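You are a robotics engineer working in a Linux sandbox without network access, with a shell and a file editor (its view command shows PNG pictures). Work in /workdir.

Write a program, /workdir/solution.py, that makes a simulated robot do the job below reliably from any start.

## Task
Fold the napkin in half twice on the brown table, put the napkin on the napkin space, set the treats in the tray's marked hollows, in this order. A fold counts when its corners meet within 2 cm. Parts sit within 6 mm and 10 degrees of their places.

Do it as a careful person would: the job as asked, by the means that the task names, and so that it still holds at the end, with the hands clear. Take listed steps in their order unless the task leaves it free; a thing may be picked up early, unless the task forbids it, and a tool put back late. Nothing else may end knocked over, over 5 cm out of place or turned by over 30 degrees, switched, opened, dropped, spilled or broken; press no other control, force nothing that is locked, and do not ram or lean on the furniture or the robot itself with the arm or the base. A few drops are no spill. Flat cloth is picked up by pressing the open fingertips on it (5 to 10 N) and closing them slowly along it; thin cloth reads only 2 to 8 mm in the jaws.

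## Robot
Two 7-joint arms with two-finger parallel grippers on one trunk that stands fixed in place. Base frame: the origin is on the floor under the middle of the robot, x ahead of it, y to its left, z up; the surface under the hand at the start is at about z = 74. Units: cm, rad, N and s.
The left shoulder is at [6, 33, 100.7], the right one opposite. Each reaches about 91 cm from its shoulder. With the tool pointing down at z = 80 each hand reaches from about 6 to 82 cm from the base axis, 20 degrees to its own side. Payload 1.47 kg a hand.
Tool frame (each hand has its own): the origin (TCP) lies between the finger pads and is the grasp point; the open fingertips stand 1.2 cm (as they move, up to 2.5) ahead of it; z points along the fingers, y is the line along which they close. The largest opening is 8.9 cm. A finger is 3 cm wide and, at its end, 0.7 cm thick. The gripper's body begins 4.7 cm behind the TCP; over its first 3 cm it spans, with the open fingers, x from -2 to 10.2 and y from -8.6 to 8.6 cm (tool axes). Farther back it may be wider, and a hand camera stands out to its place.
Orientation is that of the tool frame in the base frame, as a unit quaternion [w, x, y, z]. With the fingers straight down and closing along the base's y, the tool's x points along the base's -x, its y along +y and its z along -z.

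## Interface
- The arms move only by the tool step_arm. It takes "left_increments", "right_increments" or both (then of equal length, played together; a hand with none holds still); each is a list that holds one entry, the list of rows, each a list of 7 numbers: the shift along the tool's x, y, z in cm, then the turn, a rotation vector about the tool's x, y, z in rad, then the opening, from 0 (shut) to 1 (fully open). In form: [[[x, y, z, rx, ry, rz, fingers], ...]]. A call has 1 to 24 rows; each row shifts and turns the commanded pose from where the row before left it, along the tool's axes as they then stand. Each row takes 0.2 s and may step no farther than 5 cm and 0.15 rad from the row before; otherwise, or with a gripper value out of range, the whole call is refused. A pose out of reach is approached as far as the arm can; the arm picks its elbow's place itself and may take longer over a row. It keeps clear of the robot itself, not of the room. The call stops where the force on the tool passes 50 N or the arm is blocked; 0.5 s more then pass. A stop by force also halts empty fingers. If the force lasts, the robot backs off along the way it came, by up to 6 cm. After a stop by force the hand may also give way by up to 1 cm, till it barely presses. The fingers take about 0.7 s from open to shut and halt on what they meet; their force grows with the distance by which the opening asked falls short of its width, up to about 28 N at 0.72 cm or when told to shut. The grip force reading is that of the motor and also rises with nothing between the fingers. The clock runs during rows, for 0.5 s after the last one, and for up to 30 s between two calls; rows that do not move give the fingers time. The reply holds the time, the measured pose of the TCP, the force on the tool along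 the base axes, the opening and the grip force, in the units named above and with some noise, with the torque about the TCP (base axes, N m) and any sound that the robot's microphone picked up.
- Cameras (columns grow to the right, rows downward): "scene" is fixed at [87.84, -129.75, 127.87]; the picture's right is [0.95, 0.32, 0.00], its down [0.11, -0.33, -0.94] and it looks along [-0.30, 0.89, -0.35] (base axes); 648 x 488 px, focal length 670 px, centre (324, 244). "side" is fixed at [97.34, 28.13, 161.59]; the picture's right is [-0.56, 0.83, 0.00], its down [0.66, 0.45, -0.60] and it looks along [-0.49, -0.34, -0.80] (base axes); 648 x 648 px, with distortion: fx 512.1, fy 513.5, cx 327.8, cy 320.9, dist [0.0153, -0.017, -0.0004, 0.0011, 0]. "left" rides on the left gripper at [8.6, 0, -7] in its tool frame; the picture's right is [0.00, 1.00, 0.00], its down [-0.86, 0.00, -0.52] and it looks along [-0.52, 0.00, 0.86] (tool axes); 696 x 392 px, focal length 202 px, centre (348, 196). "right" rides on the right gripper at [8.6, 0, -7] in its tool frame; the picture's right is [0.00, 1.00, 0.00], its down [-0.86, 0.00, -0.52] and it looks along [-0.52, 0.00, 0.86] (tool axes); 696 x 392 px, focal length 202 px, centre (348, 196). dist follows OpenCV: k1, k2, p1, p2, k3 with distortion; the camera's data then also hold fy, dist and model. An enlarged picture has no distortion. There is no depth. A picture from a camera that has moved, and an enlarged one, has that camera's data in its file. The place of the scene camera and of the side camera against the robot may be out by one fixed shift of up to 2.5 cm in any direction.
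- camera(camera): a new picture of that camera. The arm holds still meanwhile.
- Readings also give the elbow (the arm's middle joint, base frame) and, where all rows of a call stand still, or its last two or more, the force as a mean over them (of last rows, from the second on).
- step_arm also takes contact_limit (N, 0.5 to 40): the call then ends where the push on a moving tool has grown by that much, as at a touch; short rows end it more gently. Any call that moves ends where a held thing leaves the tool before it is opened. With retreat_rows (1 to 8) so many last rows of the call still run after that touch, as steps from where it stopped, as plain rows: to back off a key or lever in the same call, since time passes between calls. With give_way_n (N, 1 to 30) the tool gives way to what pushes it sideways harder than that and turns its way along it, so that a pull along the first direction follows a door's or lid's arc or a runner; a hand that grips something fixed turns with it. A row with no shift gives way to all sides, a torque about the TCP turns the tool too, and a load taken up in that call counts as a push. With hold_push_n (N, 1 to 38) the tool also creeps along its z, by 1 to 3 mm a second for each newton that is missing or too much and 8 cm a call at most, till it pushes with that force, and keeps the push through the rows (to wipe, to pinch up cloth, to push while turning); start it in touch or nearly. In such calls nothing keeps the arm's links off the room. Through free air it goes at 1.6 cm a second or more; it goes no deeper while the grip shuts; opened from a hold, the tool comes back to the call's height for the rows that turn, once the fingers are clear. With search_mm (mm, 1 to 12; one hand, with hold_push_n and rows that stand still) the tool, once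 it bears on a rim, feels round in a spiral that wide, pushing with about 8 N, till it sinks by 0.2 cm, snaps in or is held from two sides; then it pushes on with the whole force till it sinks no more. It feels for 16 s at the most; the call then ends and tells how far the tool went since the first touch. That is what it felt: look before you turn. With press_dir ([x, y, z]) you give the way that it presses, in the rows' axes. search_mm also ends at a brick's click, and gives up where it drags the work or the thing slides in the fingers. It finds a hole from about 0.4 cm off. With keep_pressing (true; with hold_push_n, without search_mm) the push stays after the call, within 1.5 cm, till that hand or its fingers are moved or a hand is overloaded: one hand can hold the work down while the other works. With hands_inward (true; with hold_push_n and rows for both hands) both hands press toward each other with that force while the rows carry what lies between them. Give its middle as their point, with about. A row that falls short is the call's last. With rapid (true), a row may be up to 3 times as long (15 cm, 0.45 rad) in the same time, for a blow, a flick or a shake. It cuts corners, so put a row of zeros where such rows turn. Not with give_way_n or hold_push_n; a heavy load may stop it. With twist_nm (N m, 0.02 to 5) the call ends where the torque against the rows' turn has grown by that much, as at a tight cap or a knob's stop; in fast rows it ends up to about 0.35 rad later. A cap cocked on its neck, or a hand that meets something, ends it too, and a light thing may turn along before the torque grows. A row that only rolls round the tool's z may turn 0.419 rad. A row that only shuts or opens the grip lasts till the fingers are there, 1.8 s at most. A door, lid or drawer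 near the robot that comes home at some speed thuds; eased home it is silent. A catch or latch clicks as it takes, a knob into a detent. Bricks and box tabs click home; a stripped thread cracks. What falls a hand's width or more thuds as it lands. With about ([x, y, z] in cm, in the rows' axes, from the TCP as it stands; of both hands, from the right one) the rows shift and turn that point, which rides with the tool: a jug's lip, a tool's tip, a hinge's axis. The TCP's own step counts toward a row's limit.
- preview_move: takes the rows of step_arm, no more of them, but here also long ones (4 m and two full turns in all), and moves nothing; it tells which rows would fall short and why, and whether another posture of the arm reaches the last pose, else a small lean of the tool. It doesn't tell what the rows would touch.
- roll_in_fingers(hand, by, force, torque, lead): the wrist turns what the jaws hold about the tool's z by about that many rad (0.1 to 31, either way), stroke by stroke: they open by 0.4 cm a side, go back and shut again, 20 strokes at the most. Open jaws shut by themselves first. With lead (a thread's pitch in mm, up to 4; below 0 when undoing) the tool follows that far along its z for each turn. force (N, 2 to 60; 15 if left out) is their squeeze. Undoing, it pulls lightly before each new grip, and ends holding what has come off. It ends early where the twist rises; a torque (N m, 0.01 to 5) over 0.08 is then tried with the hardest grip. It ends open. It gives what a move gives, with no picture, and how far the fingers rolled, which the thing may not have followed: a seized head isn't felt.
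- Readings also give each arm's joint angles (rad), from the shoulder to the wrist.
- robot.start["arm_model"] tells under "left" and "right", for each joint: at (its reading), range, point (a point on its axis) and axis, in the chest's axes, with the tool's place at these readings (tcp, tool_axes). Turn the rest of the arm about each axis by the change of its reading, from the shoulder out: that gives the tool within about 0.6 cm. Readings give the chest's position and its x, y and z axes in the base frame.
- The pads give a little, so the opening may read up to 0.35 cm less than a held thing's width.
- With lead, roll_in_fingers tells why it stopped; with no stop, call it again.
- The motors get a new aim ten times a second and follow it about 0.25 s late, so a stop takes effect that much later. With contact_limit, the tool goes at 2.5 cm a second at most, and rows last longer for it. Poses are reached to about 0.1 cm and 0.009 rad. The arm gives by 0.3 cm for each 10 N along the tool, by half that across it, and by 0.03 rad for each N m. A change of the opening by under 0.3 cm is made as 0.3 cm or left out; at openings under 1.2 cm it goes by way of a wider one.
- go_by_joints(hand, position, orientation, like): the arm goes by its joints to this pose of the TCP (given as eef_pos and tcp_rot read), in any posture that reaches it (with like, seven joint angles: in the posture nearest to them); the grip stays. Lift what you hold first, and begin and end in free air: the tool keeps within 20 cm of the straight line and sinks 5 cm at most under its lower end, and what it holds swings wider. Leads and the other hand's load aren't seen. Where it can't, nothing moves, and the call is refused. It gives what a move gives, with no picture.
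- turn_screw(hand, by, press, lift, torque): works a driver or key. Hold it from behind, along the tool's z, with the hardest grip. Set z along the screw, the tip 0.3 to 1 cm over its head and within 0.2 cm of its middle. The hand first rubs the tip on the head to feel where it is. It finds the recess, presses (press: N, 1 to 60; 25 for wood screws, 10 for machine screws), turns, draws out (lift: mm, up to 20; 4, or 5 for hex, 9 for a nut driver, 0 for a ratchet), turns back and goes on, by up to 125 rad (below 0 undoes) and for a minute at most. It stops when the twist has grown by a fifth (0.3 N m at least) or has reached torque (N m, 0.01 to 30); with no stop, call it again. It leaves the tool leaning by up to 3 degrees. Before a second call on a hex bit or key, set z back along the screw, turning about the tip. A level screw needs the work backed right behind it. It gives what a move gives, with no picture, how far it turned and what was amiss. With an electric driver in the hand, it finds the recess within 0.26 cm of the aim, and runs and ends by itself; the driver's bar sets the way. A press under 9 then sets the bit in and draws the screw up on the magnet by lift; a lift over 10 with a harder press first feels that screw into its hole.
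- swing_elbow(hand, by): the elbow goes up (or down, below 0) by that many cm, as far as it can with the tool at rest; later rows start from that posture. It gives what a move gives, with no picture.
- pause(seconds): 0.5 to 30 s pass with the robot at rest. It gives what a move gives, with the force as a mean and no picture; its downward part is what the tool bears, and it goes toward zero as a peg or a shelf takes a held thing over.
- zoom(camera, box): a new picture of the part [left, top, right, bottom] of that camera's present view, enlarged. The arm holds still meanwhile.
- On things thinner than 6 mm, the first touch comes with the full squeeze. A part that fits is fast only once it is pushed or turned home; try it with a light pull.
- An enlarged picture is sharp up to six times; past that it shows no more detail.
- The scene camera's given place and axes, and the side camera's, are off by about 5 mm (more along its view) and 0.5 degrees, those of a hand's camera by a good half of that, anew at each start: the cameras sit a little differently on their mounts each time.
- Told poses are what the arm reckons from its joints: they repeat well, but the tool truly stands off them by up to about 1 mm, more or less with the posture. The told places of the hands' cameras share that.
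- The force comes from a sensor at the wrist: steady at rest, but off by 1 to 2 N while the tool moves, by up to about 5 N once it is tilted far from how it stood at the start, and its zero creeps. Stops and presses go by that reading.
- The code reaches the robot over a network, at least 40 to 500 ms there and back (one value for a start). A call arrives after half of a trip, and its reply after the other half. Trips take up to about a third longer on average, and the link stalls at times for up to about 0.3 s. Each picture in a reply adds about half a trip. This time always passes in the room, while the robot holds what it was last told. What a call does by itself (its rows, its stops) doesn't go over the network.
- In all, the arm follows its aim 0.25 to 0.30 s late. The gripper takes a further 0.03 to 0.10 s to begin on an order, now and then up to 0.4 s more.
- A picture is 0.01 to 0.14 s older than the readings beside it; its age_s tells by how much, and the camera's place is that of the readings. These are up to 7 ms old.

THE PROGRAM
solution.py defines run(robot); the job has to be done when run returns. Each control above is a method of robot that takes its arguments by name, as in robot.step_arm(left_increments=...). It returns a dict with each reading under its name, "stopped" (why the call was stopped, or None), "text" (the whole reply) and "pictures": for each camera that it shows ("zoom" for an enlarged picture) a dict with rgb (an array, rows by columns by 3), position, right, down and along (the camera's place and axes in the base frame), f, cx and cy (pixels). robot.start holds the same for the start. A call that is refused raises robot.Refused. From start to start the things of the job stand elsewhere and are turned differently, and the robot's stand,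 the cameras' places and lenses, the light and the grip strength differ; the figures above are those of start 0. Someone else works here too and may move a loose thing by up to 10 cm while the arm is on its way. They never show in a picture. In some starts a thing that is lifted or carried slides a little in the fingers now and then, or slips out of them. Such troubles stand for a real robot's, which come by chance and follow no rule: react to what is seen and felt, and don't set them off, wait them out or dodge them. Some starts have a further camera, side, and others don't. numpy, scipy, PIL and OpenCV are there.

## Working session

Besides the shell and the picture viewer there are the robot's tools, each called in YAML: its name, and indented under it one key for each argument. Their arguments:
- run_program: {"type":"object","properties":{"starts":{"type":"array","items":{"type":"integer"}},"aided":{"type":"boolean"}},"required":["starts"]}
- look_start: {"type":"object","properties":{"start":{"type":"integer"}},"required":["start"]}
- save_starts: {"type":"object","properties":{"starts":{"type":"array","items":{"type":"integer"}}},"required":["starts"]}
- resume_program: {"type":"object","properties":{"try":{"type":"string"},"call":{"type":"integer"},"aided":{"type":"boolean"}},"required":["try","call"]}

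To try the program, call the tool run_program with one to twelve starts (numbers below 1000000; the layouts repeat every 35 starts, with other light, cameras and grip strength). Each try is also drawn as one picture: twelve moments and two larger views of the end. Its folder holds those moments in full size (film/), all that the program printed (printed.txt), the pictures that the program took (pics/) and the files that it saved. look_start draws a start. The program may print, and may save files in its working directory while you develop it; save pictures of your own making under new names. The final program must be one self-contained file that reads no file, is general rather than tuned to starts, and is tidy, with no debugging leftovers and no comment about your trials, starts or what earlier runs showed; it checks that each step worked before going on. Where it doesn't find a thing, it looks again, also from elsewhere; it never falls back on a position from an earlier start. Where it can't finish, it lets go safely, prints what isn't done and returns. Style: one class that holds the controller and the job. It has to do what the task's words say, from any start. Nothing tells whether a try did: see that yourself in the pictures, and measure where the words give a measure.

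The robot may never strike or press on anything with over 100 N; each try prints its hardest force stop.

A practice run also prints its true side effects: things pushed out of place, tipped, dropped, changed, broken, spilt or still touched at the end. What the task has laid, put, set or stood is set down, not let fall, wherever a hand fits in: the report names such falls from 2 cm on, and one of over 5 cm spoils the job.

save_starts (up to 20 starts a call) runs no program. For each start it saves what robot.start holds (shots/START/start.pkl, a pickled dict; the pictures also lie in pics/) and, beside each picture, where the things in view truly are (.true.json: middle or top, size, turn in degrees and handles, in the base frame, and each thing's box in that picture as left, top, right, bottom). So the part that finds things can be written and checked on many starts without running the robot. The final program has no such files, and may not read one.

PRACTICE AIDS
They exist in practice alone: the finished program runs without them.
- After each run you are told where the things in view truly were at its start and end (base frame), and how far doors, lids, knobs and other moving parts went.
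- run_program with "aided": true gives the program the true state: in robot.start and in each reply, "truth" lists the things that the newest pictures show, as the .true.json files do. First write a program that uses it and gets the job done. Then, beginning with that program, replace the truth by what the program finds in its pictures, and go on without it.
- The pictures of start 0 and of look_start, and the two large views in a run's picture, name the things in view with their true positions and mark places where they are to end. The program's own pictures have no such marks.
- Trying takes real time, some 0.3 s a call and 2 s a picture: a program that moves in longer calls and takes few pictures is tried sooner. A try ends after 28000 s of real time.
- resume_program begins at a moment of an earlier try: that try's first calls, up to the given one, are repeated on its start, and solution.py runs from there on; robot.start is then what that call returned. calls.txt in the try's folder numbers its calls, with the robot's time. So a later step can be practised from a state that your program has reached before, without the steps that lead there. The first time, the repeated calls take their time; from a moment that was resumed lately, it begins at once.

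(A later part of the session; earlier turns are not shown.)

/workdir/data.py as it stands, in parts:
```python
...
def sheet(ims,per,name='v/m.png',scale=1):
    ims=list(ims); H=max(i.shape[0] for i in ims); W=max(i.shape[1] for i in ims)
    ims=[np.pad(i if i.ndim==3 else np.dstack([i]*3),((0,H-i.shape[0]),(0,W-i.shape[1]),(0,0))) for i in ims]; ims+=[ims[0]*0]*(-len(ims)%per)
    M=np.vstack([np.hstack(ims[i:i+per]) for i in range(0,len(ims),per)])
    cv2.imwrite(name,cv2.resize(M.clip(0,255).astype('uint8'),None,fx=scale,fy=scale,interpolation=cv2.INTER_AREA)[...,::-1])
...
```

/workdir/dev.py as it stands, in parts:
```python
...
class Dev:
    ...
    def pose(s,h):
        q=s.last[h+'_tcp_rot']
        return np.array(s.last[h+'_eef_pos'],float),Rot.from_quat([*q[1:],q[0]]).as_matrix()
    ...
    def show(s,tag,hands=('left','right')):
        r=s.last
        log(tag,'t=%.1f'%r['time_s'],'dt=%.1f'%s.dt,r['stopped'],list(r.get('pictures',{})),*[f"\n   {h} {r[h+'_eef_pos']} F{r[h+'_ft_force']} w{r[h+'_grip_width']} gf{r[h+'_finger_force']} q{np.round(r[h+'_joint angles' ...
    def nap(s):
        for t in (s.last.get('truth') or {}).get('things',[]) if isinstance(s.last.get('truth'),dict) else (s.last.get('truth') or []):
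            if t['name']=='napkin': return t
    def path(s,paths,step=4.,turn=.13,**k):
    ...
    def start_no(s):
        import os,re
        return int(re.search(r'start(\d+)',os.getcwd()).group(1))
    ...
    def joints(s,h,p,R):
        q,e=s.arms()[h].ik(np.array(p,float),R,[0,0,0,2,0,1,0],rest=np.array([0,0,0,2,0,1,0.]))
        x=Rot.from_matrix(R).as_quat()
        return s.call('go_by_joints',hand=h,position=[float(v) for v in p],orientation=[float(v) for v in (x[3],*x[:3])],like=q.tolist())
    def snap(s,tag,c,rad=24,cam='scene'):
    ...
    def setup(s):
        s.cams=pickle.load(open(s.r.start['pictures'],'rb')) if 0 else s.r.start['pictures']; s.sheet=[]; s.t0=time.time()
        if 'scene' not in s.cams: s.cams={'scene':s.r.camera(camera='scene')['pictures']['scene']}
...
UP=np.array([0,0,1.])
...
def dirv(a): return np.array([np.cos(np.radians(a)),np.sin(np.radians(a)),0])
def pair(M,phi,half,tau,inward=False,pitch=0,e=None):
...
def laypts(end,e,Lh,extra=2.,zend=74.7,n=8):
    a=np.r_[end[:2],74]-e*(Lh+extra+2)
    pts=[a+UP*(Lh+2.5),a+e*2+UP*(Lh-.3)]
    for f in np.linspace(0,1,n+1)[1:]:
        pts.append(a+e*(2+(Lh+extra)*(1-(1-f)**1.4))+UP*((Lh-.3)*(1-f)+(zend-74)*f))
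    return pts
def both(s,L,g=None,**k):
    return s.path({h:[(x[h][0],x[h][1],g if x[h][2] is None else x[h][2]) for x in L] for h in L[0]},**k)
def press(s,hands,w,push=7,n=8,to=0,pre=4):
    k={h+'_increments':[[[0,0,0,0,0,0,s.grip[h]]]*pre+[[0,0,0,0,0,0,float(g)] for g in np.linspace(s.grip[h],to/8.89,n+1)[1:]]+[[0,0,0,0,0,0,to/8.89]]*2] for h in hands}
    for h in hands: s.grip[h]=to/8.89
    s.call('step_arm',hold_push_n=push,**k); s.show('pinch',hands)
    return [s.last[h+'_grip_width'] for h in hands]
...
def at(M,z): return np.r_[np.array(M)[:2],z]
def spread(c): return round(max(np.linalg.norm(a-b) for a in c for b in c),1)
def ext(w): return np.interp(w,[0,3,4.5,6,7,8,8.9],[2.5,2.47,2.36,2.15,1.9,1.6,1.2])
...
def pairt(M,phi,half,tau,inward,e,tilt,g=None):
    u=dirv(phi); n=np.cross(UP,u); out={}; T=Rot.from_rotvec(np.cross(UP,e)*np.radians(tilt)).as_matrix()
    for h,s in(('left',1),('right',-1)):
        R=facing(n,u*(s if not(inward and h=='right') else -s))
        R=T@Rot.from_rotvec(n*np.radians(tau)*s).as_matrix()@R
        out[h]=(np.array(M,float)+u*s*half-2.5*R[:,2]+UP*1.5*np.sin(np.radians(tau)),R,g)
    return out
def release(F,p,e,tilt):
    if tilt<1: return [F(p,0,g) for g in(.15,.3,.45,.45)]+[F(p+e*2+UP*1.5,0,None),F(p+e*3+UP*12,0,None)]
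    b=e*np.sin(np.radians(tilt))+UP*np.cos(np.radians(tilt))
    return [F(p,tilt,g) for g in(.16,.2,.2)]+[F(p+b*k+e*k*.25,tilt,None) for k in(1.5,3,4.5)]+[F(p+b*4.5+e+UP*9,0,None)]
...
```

```bash
cd /workdir && cat ana.py; for r in 014 015 016 017; do grep -h "^V=" -B1 runs/${r}_start9/solution.py; python ana.py $r open:20 open2:20; done 2>&1 | cut -c1-220
```

```text
import sys,glob,re,numpy as np
pre=sys.argv[1]; tags=dict(t.split(':') for t in sys.argv[2].split(','))
for r in sorted(glob.glob(f'runs/{pre}_start*'),key=lambda x:int(x.split('start')[1])):
    print(r.split('start')[1]); seen=set()
    for l in open(r+'/log.txt'):
        m=re.match(r'(\w+) t=\S+ real \d+ (\[\[.*?\]\]) top (\S+) open (\S+) ctr (\[.*\])',l)
        if not m or m[1] not in tags or m[1] in seen: continue
        seen.add(m[1]); c=np.array(eval(m[2])); a=np.radians(float(tags[m[1]])); B=np.array([[np.cos(a),np.sin(a),0],[-np.sin(a),np.cos(a),0],[0,0,1]])
        k=(c-c.mean(0))@B.T
        print('  %-7s'%m[1],' | '.join(' '.join('%5.1f'%x for x in k[:,i]) for i in range(3)),' spread %.1f'%max(np.linalg.norm(p-q) for p in c for q in c),'top',m[3],'open',m[4])
# iron, extra, w2, half, tau, final mode
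V=[(0,8,7,6.2,8,'in'),(1,8,7,6.2,8,'flip'),(0,4,7,6.2,8,'tilt'),(1,4,7,6.2,8,'in'),(0,8,6.3,6.2,8,'flip'),(0,8,7,6.5,5,'tilt')]
9
  open     16.2 -15.8 -16.1  15.7 |   0.4   0.4  -0.4  -0.4 |  -0.0  -0.0   0.1  -0.0  spread 32.2 top 75.9 open 0.49
44
  open     16.0 -15.7 -16.1  15.7 |   0.3   0.5  -0.5  -0.3 |  -0.0  -0.0   0.1  -0.0  spread 32.1 top 75.7 open 0.5
79
  open     16.1 -15.7 -16.1  15.7 |   0.3   0.4  -0.2  -0.5 |  -0.0  -0.0   0.1  -0.0  spread 32.2 top 75.7 open 0.5
114
  open     16.0 -15.7 -16.1  15.8 |   0.2   0.6  -0.4  -0.4 |  -0.1  -0.1   0.1   0.0  spread 32.2 top 75.8 open 0.5
149
  open     16.0 -15.8 -16.1  15.9 |   0.1   0.6  -0.3  -0.3 |  -0.0  -0.0   0.1  -0.0  spread 32.1 top 75.8 open 0.49
184
  open     16.1 -15.5 -16.0  15.4 |   0.3   0.4  -0.4  -0.3 |  -0.2  -0.2  -0.1   0.4  spread 32.1 top 76.0 open 0.48
# tilt1, extra1, tilt2, tilt3
V=[(35,2,0,38),(35,2,25,38),(20,2,15,38),(45,2,35,38),(35,6,25,20),(0,6,25,38)]
9
  open     16.1 -15.6 -16.1  15.5 |   0.3  -0.1  -0.2   0.1 |  -0.0  -0.0   0.1  -0.0  spread 32.2 top 75.7 open 0.49
44
  open     16.0 -15.6 -16.1  15.7 |   0.0   0.1  -0.2   0.0 |  -0.0  -0.0   0.0   0.0  spread 32.0 top 75.1 open 0.49
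79
  open     16.2 -15.7 -15.9  15.4 |  -0.0   0.1  -0.0  -0.1 |  -0.1  -0.1   0.0   0.2  spread 32.1 top 76.2 open 0.5
114
  open     16.1 -15.7 -16.2  15.8 |   0.3  -0.2  -0.2   0.1 |  -0.0  -0.0   0.1  -0.0  spread 32.3 top 76.2 open 0.5
149
  open     16.2 -15.8 -16.1  15.7 |   0.1   0.0  -0.1  -0.0 |  -0.0  -0.0   0.0   0.0  spread 32.3 top 75.4 open 0.5
184
  open     16.1 -15.6 -15.9  15.4 |   0.0   0.6  -0.4  -0.3 |  -0.0  -0.0   0.0   0.0  spread 32.0 top 75.9 open 0.49
# tilt1, extra1, tilt2, tilt3
V=[(0,3,4,7,45),(0,6,4,7,38),(0,0,4,7,45),(20,0,4,7,50),(0,3,2,6.5,45),(12,3,4,7,48)]
9
  open     16.2 -15.7 -16.1  15.6 |   0.2  -0.0  -0.1  -0.0 |  -0.0  -0.0   0.0   0.0  spread 32.2 top 75.5 open 0.49
44
  open     16.1 -15.7 -16.0  15.6 |   0.3  -0.2  -0.4   0.2 |  -0.0  -0.0   0.0   0.0  spread 32.2 top 75.3 open 0.5
79
  open     16.3 -15.6 -15.9  15.2 |   0.2  -0.1  -0.3   0.2 |  -0.0  -0.2  -0.1   0.4  spread 32.2 top 76.1 open 0.49
114
  open     16.1 -15.7 -16.0  15.5 |   0.1  -0.3   0.0   0.2 |  -0.3  -0.3   0.8  -0.0  spread 32.1 top 76.0 open 0.49
149
  open     16.0 -15.7 -16.0  15.7 |   0.0  -0.0  -0.1   0.1 |  -0.0  -0.0   0.0   0.0  spread 32.1 top 75.2 open 0.5
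184
  open     16.1 -15.6 -16.1  15.5 |   0.0   0.1  -0.1  -0.1 |  -0.0  -0.0   0.1  -0.0  spread 32.2 top 75.5 open 0.5
# shift, t2, w2
V=[(.5,0,7),(.8,0,7),(.3,20,7),(.5,20,7),(.3,30,7),(.3,20,6.4)]
9
  open     16.1 -15.6 -16.1  15.6 |   0.2  -0.1  -0.1   0.0 |  -0.0  -0.0   0.0   0.0  spread 32.3 top 75.4 open 0.5
44
  open     16.1 -15.7 -16.1  15.7 |   0.1  -0.0  -0.1   0.0 |  -0.0  -0.0   0.0   0.0  spread 32.2 top 75.4 open 0.49
79
  open     16.1 -15.8 -16.1  15.8 |   0.2  -0.1  -0.1   0.1 |  -0.0  -0.0   0.0   0.0  spread 32.2 top 75.6 open 0.49
114
  open     16.3 -15.7 -16.0  15.5 |   0.1  -0.1  -0.0   0.0 |  -0.0  -0.0   0.0   0.0  spread 32.3 top 75.7 open 0.5
149
  open     16.1 -15.7 -16.1  15.7 |   0.0  -0.0  -0.1   0.1 |  -0.0  -0.0   0.0   0.0  spread 32.2 top 75.3 open 0.5
184
  open     16.2 -15.7 -16.0  15.4 |   0.0   0.1  -0.1  -0.0 |  -0.1  -0.1   0.0   0.2  spread 32.2 top 76.1 open 0.5
```

```bash
cd /workdir && for r in 009 014 015 016 017; do grep -h "^V=" runs/${r}_start9/solution.py; python ana.py $r open2:20,end:0 | awk 'NF==1{s=$1;next}{print s,$0}'; done 2>&1 | cut -c1-130; grep -n "t2\|sh" runs/016_start9/solution.py | head -12 | cut -c1-220
```

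```text
V=[(7,12,6,'A',5),(6,12,6,'B',8.8),(8,15,5.5,'C',5),(7,8,6.2,'A',7),(7,15,5,'B',7),(6.5,12,6,'C',7)]
9   open2    -0.2   0.2  -0.5   0.5 |   0.1   0.1  -1.3   1.1 |  -0.0   0.0   0.0  -0.0  spread 2.6 top 76.9 open 0.23
9   end      -0.6  -0.5  -0.9   2.1 |  -0.4   0.1  -1.6   2.0 |  -0.1   0.1  -0.1  -0.1  spread 4.7 top 77.9 open 0.21
44   open2    -0.6  -0.2  -0.4   1.2 |   1.2   0.4  -1.5  -0.1 |   0.0   0.0   0.0   0.0  spread 2.6 top 77.0 open 0.22
44   end       0.1  -0.4  -1.8   2.0 |   0.9   0.4  -1.0  -0.3 |  -0.2   0.0   0.5  -0.2  spread 3.9 top 78.4 open 0.15
79   open2    -0.1  -0.0  -0.4   0.5 |   0.5   1.1  -1.4  -0.2 |   0.0   0.0  -0.0  -0.0  spread 2.6 top 77.2 open 0.24
79   end       0.5  -0.4  -0.8   0.7 |   0.1   1.1  -1.3   0.0 |   0.2  -0.1  -0.1  -0.1  spread 2.4 top 77.6 open 0.21
114   open2    -0.0   0.2  -0.8   0.6 |   0.3   0.3  -0.6   0.0 |  -0.1  -0.1   0.2  -0.2  spread 1.6 top 77.0 open 0.23
114   end      -0.2  -0.1  -0.8   1.1 |  -0.4  -0.1  -1.2   1.9 |  -0.2   0.0   0.7  -0.5  spread 3.8 top 77.2 open 0.2
149   open2    -0.0  -0.1  -0.7   0.8 |  -0.3   0.2  -0.7   0.8 |   0.0   0.0   0.0  -0.1  spread 2.1 top 77.4 open 0.22
149   end      -0.0  -0.5  -0.9   1.5 |  -0.1   0.3  -1.3   1.0 |  -0.1   0.0   0.4  -0.3  spread 3.4 top 77.6 open 0.18
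184   open2    -0.5   0.1  -0.3   0.7 |   0.7  -0.0  -1.1   0.4 |  -0.0  -0.0   0.1  -0.0  spread 1.8 top 77.5 open 0.24
184   end       0.0  -0.5  -0.9   1.4 |   0.3   0.4  -1.1   0.3 |   0.0   0.0   0.0   0.0  spread 2.7 top 78.1 open 0.19
V=[(0,8,7,6.2,8,'in'),(1,8,7,6.2,8,'flip'),(0,4,7,6.2,8,'tilt'),(1,4,7,6.2,8,'in'),(0,8,6.3,6.2,8,'flip'),(0,8,7,6.5,5,'tilt')]
9   open2     0.5  -0.6  -0.4   0.5 |  -0.1   0.6  -0.3  -0.3 |  -0.0   0.0  -0.0   0.0  spread 1.4 top 76.3 open 0.23
9   end       0.3  -0.5  -0.0   0.3 |  -0.1   0.7  -0.2  -0.3 |   0.0   0.0  -0.1   0.0  spread 1.3 top 76.9 open 0.23
44   open2     0.8  -0.5  -0.4   0.1 |  -0.2   0.9  -0.1  -0.7 |  -0.1   0.0  -0.1   0.1  spread 1.7 top 77.5 open 0.23
44   end      -0.4   0.0  -0.4   0.8 |  -0.2   1.0  -0.1  -0.7 |   0.2   0.0   0.2  -0.5  spread 1.9 top 77.0 open 0.22
79   open2     0.6  -0.4  -0.4   0.3 |  -0.2   0.8  -0.1  -0.5 |  -0.0   0.0  -0.0   0.0  spread 1.5 top 76.4 open 0.24
79   end       0.5  -0.6  -0.1   0.1 |  -0.2   0.8   0.1  -0.5 |  -0.0   0.1  -0.0   0.1  spread 1.5 top 76.3 open 0.24
114   open2     0.5  -0.1  -0.2  -0.2 |  -0.5   1.7  -0.2  -1.1 |  -0.1   0.0  -0.1   0.1  spread 2.8 top 76.2 open 0.24
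114   end       0.2   0.0   0.1  -0.4 |  -0.8   1.9   0.2  -1.2 |  -0.1   0.0  -0.1   0.1  spread 3.1 top 76.4 open 0.23
149   open2     1.0   0.1  -0.6  -0.5 |   0.2   0.9  -0.5  -0.6 |  -0.0  -0.0  -0.0   0.1  spread 1.8 top 76.2 open 0.23
149   end      -0.6  -0.3  -0.0   0.9 |   0.1   0.8  -0.4  -0.4 |  -0.2   0.3   0.4  -0.4  spread 1.8 top 78.2 open 0.22
184   open2     0.2  -0.3  -3.1   3.2 |   0.1   0.7  -0.3  -0.5 |   0.0   0.0   0.0   0.0  spread 6.2 top 82.2 open 0.16
184   end       0.6  -0.6  -3.9   3.9 |   0.2   0.5  -1.1   0.5 |  -0.2  -0.2   0.7  -0.2  spread 8.0 top 81.1 open 0.16
V=[(35,2,0,38),(35,2,25,38),(20,2,15,38),(45,2,35,38),(35,6,25,20),(0,6,25,38)]
9   open2     0.9  -0.8  -0.6   0.5 |  -0.2   0.6  -0.2  -0.2 |  -0.0   0.0  -0.0   0.0  spread 1.9 top 77.1 open 0.23
9   end       1.1  -1.0  -0.9   0.9 |  -0.2   0.3  -0.2   0.2 |  -0.1   0.0  -0.1   0.1  spread 2.2 top 77.6 open 0.21
44   open2    -0.3  -0.1   0.5  -0.1 |  -0.4   0.6   0.1  -0.3 |  -0.0   0.0  -0.0   0.0  spread 1.0 top 76.1 open 0.22
44   end       1.5   1.1  -1.0  -1.6 |   0.9   2.0  -1.5  -1.5 |   0.2   1.2  -1.0  -0.4  spread 4.7 top 80.1 open 0.2
79   open2    -0.3  -0.1  -0.0   0.4 |  -0.8   0.4  -0.0   0.4 |  -0.1   0.0  -0.1   0.1  spread 1.4 top 76.0 open 0.24
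79   end      -0.1   0.1  -0.3   0.2 |  -1.3   0.1  -0.5   1.7 |  -0.0  -0.0  -0.0   0.2  spread 3.0 top 77.5 open 0.22
114   open2     1.0  -0.6  -0.2  -0.1 |   0.8  -0.3  -1.0   0.5 |  -0.2  -0.0   0.2   0.0  spread 2.2 top 76.1 open 0.24
114   end       1.3   0.9  -3.0   0.7 |   2.0   0.6  -2.5  -0.2 |  -1.2   0.0   1.0   0.0  spread 6.6 top 80.5 open 0.2
149   open2     0.7  -0.1   0.1  -0.6 |   0.1   0.3   0.1  -0.5 |  -0.2  -0.1  -0.2   0.4  spread 1.5 top 76.3 open 0.21
149   end       0.6  -0.1   0.2  -0.5 |   0.3   0.2   0.2  -0.8 |  -0.2  -0.1  -0.2   0.4  spread 1.7 top 76.3 open 0.21
184   open2     0.6  -0.2  -0.1  -0.3 |  -0.4   1.0   0.2  -0.8 |  -0.2   0.2  -0.2   0.1  spread 1.8 top 75.9 open 0.23
184   end       0.5   0.1   0.1  -0.5 |  -0.4   1.2   0.2  -1.0 |  -0.2   0.2  -0.2   0.2  spread 2.3 top 77.4 open 0.23
V=[(0,3,4,7,45),(0,6,4,7,38),(0,0,4,7,45),(20,0,4,7,50),(0,3,2,6.5,45),(12,3,4,7,48)]
9   open2     0.8   0.1  -1.2   0.4 |  -0.1   0.9  -0.8  -0.0 |  -0.0  -0.0  -0.0   0.2  spread 2.2 top 76.8 open 0.23
9   end       0.4   0.5  -1.4   0.6 |  -0.5   1.2  -0.7   0.1 |  -0.0  -0.0  -0.0   0.2  spread 2.7 top 77.3 open 0.23
44   open2     1.1  -1.3  -0.1   0.3 |   0.2  -0.2  -0.0  -0.0 |  -0.0   0.0  -0.0   0.0  spread 2.4 top 76.5 open 0.22
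44   end       1.0  -1.2   0.1   0.2 |   0.2  -0.3  -0.1   0.3 |  -0.1   0.0  -0.1   0.1  spread 2.3 top 77.7 open 0.21
79   open2     0.9  -0.2  -0.8   0.2 |  -0.1   0.7  -0.8   0.1 |   0.0   0.0  -0.1   0.1  spread 1.8 top 76.1 open 0.23
79   end       0.9  -0.2  -1.1   0.3 |  -0.3   1.1  -0.8   0.0 |  -0.2   0.0  -0.2   0.5  spread 2.1 top 77.0 open 0.23
114   open2     1.5  -0.9  -0.7   0.0 |  -0.3   0.8   0.2  -0.6 |  -0.1   0.0  -0.1   0.2  spread 2.6 top 76.2 open 0.23
114   end       1.6  -1.1  -1.1   0.5 |  -0.1   0.7  -0.3  -0.2 |  -0.1   0.0  -0.1   0.1  spread 2.8 top 77.2 open 0.22
149   open2     1.1  -0.7  -0.8   0.4 |  -0.3   0.1   0.0   0.2 |  -0.2  -0.1  -0.2   0.3  spread 1.9 top 76.8 open 0.23
149   end       0.6  -0.4  -0.5   0.4 |  -0.8   0.7  -0.0   0.2 |  -0.1  -0.1  -0.1   0.3  spread 1.9 top 77.7 open 0.23
184   open2    -0.0  -0.2   0.1   0.2 |  -0.6   0.3  -0.0   0.4 |  -0.0   0.0  -0.0   0.0  spread 1.1 top 76.8 open 0.22
184   end       0.2  -0.4   0.0   0.1 |  -0.6   0.1   0.0   0.3 |  -0.0   0.0  -0.0   0.0  spread 0.9 top 76.6 open 0.22
V=[(.5,0,7),(.8,0,7),(.3,20,7),(.5,20,7),(.3,30,7),(.3,20,6.4)]
9   open2    -0.2   0.3   0.7  -0.9 |  -0.4   0.9   0.3  -0.7 |  -0.1   0.1  -0.1   0.2  spread 2.0 top 76.6 open 0.22
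9   end       0.0   0.0   0.6  -0.6 |  -0.5   0.9   0.5  -1.0 |  -0.1   0.1  -0.1   0.2  spread 2.0 top 76.6 open 0.22
44   open2    -0.3   0.6   0.8  -1.1 |  -0.3   0.6   0.1  -0.4 |  -0.0   0.3  -0.0  -0.2  spread 2.0 top 77.3 open 0.21
44   end      -0.1   0.4   0.8  -1.0 |  -0.4   0.8   0.4  -0.7 |  -0.0   0.3  -0.0  -0.2  spread 2.0 top 77.3 open 0.21
79   open2     1.1  -0.7  -0.4   0.1 |   0.1   0.5  -0.2  -0.5 |  -0.2   0.2  -0.2   0.2  spread 1.9 top 77.3 open 0.22
79   end       0.9  -0.8  -0.3   0.1 |   0.2   0.3  -0.1  -0.5 |  -0.0   0.1  -0.0  -0.0  spread 1.7 top 76.2 open 0.23
114   open2     0.6   0.0   0.2  -0.8 |  -0.3   0.2   0.7  -0.5 |  -0.1  -0.1  -0.1   0.4  spread 1.6 top 78.8 open 0.2
114   end       0.6   0.0   0.1  -0.7 |  -0.1   0.2   0.5  -0.6 |  -0.1  -0.0  -0.1   0.3  spread 1.4 top 76.2 open 0.22
149   open2    -0.0   0.3   0.4  -0.7 |  -0.9   0.6   1.1  -0.8 |  -0.0  -0.0  -0.0   0.2  spread 2.1 top 79.1 open 0.21
149   end      -0.1   0.8  -0.8   0.2 |   0.6   0.6   1.8  -2.9 |   0.0   0.0   0.0   0.0  spread 4.8 top 78.9 open 0.17
184   open2     1.0  -1.1  -0.1   0.3 |   0.9  -0.3  -0.7   0.2 |  -0.3   0.4  -1.0   1.0  spread 2.5 top 78.5 open 0.22
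184   end       0.6  -0.5  -0.0  -0.0 |   1.0  -0.4  -0.7   0.0 |  -0.2  -0.1  -0.2   0.4  spread 1.8 top 77.7 open 0.22
3:# tilt1, extra1, tilt2, tilt3
7:    d=Dev(robot); d.setup(); v=V[(d.start_no()-9)//35]; t2,push,dr,w2,ts=v; w=4.5; t1,ex1,t3,ex,half,tau=30,2,30,3,6.2,10
24:    d.both([P,pair(at(M,80),p2,half,tau),pair(at(M,74.8-2.5+ext(w2)),p2,half,tau)],w2/8.89,turn=.15); d.show('pre2')
27:    pts=[p-e*(ex-2) for p in pts]+[pts[-1],at(pts[-1],74.35+t2*.012)+e*.5]
30:    d.both([F(p,t) for p,t in zip(pts[1:],np.interp(range(len(pts)-1),[1,len(pts)-4],[0,t2]))],step=2.); d.snap('pre',C,16)
31:    L=[F(pts[-1]+e*dr*f,t2) for f in np.linspace(0,1,9)]; pts.append(pts[-1]+e*dr)
32:    d.both(L,**(dict(hold_push_n=push) if push else {})); d.show('dragged'); d.snap('laid2',C,16)
33:    d.both(release(F,pts[-1],e,t2))
40:    run1([tilted(I+UP*z,e,t,u,w) for z in(6,0)]); run1([tilted(G,e,t,u,w)],step=.7); d.show('scoop'); d.snap('down',K,12)
```

```bash
cd /workdir && python - <<'E'
import cv2,numpy as np
ims=[cv2.imread(f'runs/{r}/sheet.png') for r in ('014_start9','014_start79')]
cv2.imwrite('v/m.png',np.vstack([i[:600] for i in ims]))
E
```

```text
(no output)
```

View /workdir/v/m.png

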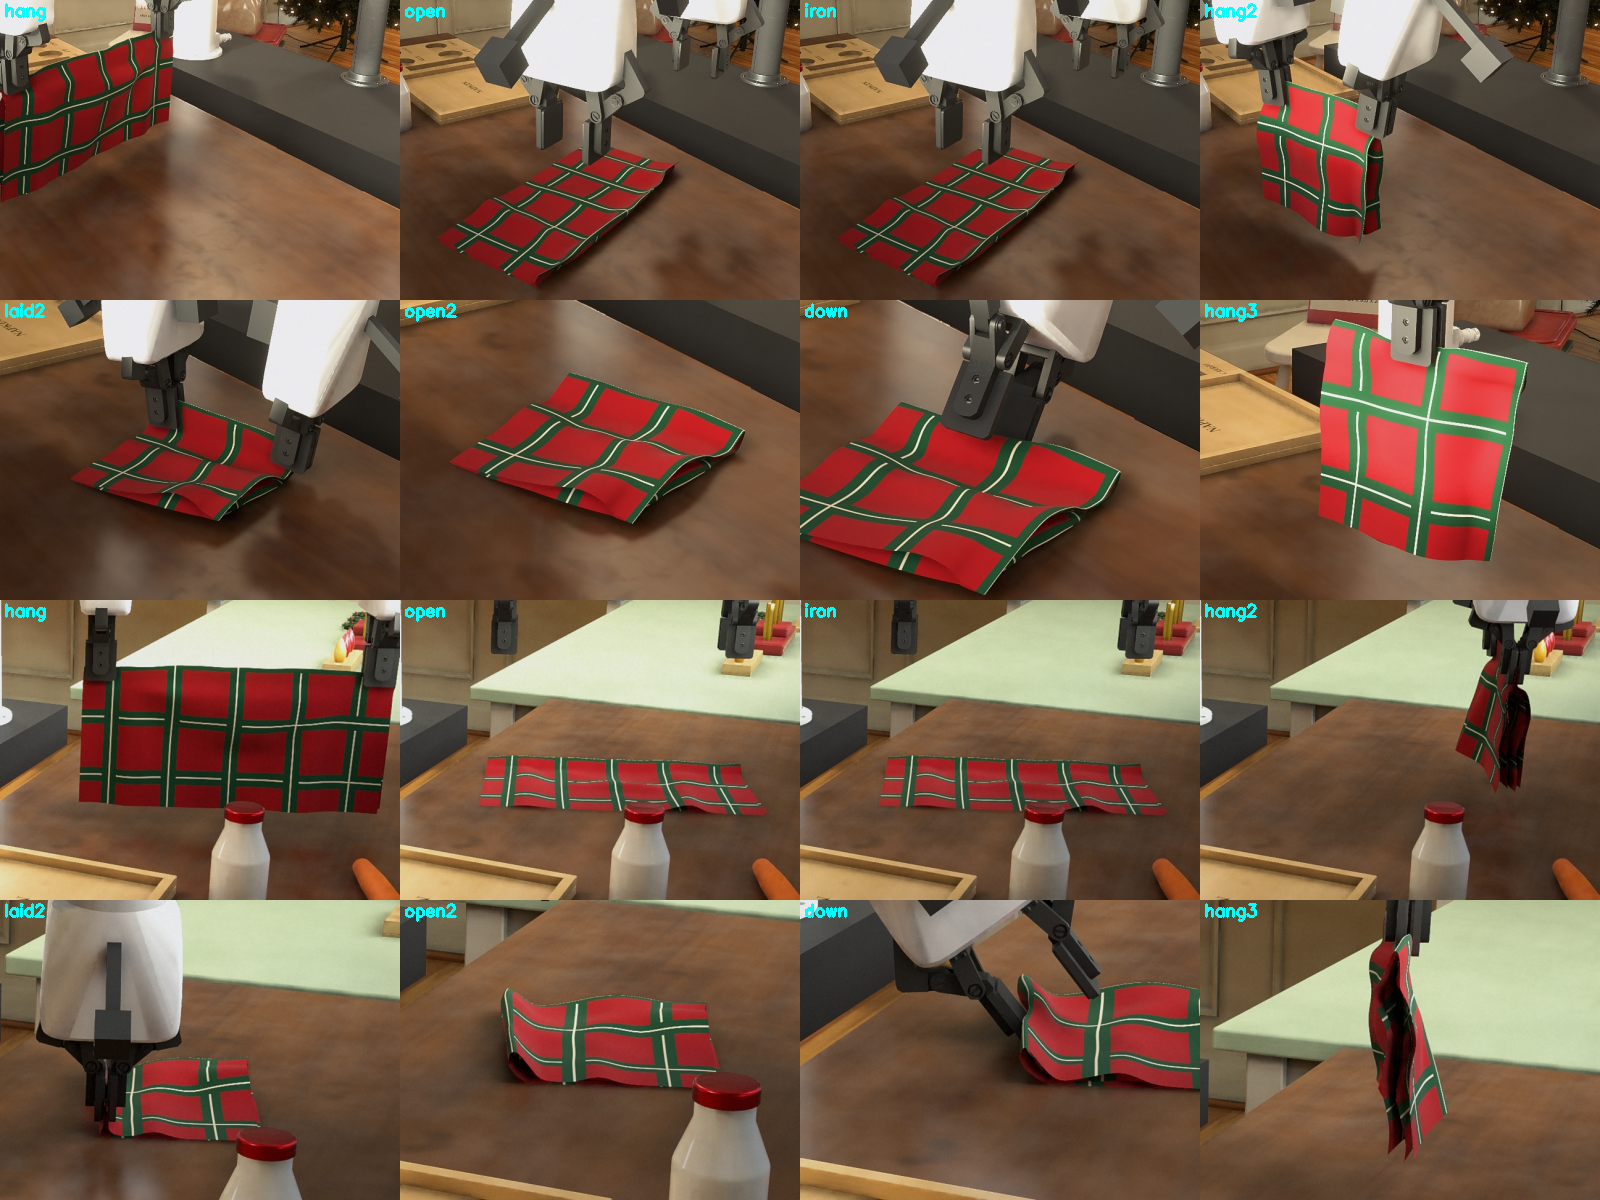

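```bash
cd /workdir
cat > exp/s1.py <<'E'
import sys; sys.path.insert(0,'/workdir')
from dev import *
# class, w2, tilt2
V=[(c,w,t) for w,t in[(8.89,0),(8.89,35),(8,25),(7,20),(6,20),(7,45)] for c in(1,-1)]
H=('left','right')
def fold1(d,cl):
    w=4.6; t1=30
    c=np.array(d.nap()['own_corners']); M=c.mean(0)
    u=c[0]+c[3]-c[1]-c[2]; phi=np.degrees(np.arctan2(u[1],u[0]))
    P=pair(at(M,92),phi,14,0,True)
    for h in H: d.joints(h,*P[h][:2])
    d.both([pair(at(M,z),phi,14,0,True) for z in(79,74.6)],w/8.89)
    d.ws=d.press(H,w); Lh=16-w/2; p1=20; e=dirv(p1+90*cl); pts=laypts(np.array([46,15.4 if cl>0 else 20,74])+e*5.3,e,Lh,zend=74.8+t1*.012)
    pts=pts+[pts[-1]+e*t1*.02]
    L=[pair(at(M,pts[0][2]),phi,14,0,True)]+[pair(at(M+(pts[0]-M)*f,pts[0][2]),phi+(p1-phi)*f,14,0,True) for f in np.linspace(0,1,9)[1:]]
    d.both(L,step=2.5)
    F=lambda p,t,g=None:pairt(p,p1,14,0,True,e,t,g)
    d.both([F(p,t) for p,t in zip(pts[1:],np.interp(range(len(pts)-1),[1,len(pts)-3],[0,t1]))],step=2.5)
    d.both(release(F,pts[-1],e,t1))
    d.snap('open',M+[0,0,3]); c=d.oc
    u=c[0]+c[3]-c[1]-c[2]; p2=np.degrees(np.arctan2(u[1],u[0]))+90
    d.both([{'left':(d.pose('left')[0]+[0,8,0],d.pose('left')[1],None),'right':(d.pose('right')[0]+[0,-16,0],d.pose('right')[1],None)}])
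    return c.mean(0)+dirv(p2)*7.7*cl,p2
def run(robot):
    d=Dev(robot); d.setup(); v=V[(d.start_no()-9)//35]; cl,w2,t2=v; ex,half,tau=4,6.2,10
    M,p2=fold1(d,cl)
    d.both([pair(at(M,88),p2,12,tau),pair(at(M,80),p2,half,tau),pair(at(M,74.8-2.5+ext(w2)+(2.5-ext(w2))*.3),p2,half,tau)],w2/8.89,turn=.15); d.show('pre2')
    d.ws+=d.press(H,w2,n=14); d.snap('pinch',M,12)
    e=dirv(p2+90); Lh=16-w2/2; pts=laypts(M+e*(13-w2/2),e,Lh,zend=75.5)
    pts=[p-e*(ex-2) for p in pts]+[pts[-1],pts[-1]-UP*(.5-t2*.01)]
    d.both([pair(p,p2,half,tau) for p in [at(M,pts[0][2]),pts[0]]],step=2.5); d.snap('hang2',pts[0]-UP*7,14)
    F=lambda p,t,g=None:pairt(p,p2,half,tau,False,e,t,g)
    d.both([F(p,t) for p,t in zip(pts[1:],np.interp(range(len(pts)-1),[1,len(pts)-4],[0,t2]))],step=2.); d.snap('laid2',pts[-1]-e*4,14)
    d.both(release(F,pts[-1],e,t2))
    d.snap('open2',pts[-1]-e*4,14); s2=spread(d.oc); K=np.array(d.ctr)
    d.both([F(at(K,80),0,0),F(at(K+e*2,77),0),F(at(K+e*3,74.9),0)],step=3); d.both([F(at(K+e*10,74.9),0),F(at(K+e*11,84),0)],step=1.5)
    d.snap('flat',K+e*2,14)
    print(v,d.ws,'fold2',s2,'flat',spread(d.oc),'real %.0f'%(time.time()-d.t0))
E
cp exp/s1.py solution.py
```

```text
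(no output)
```

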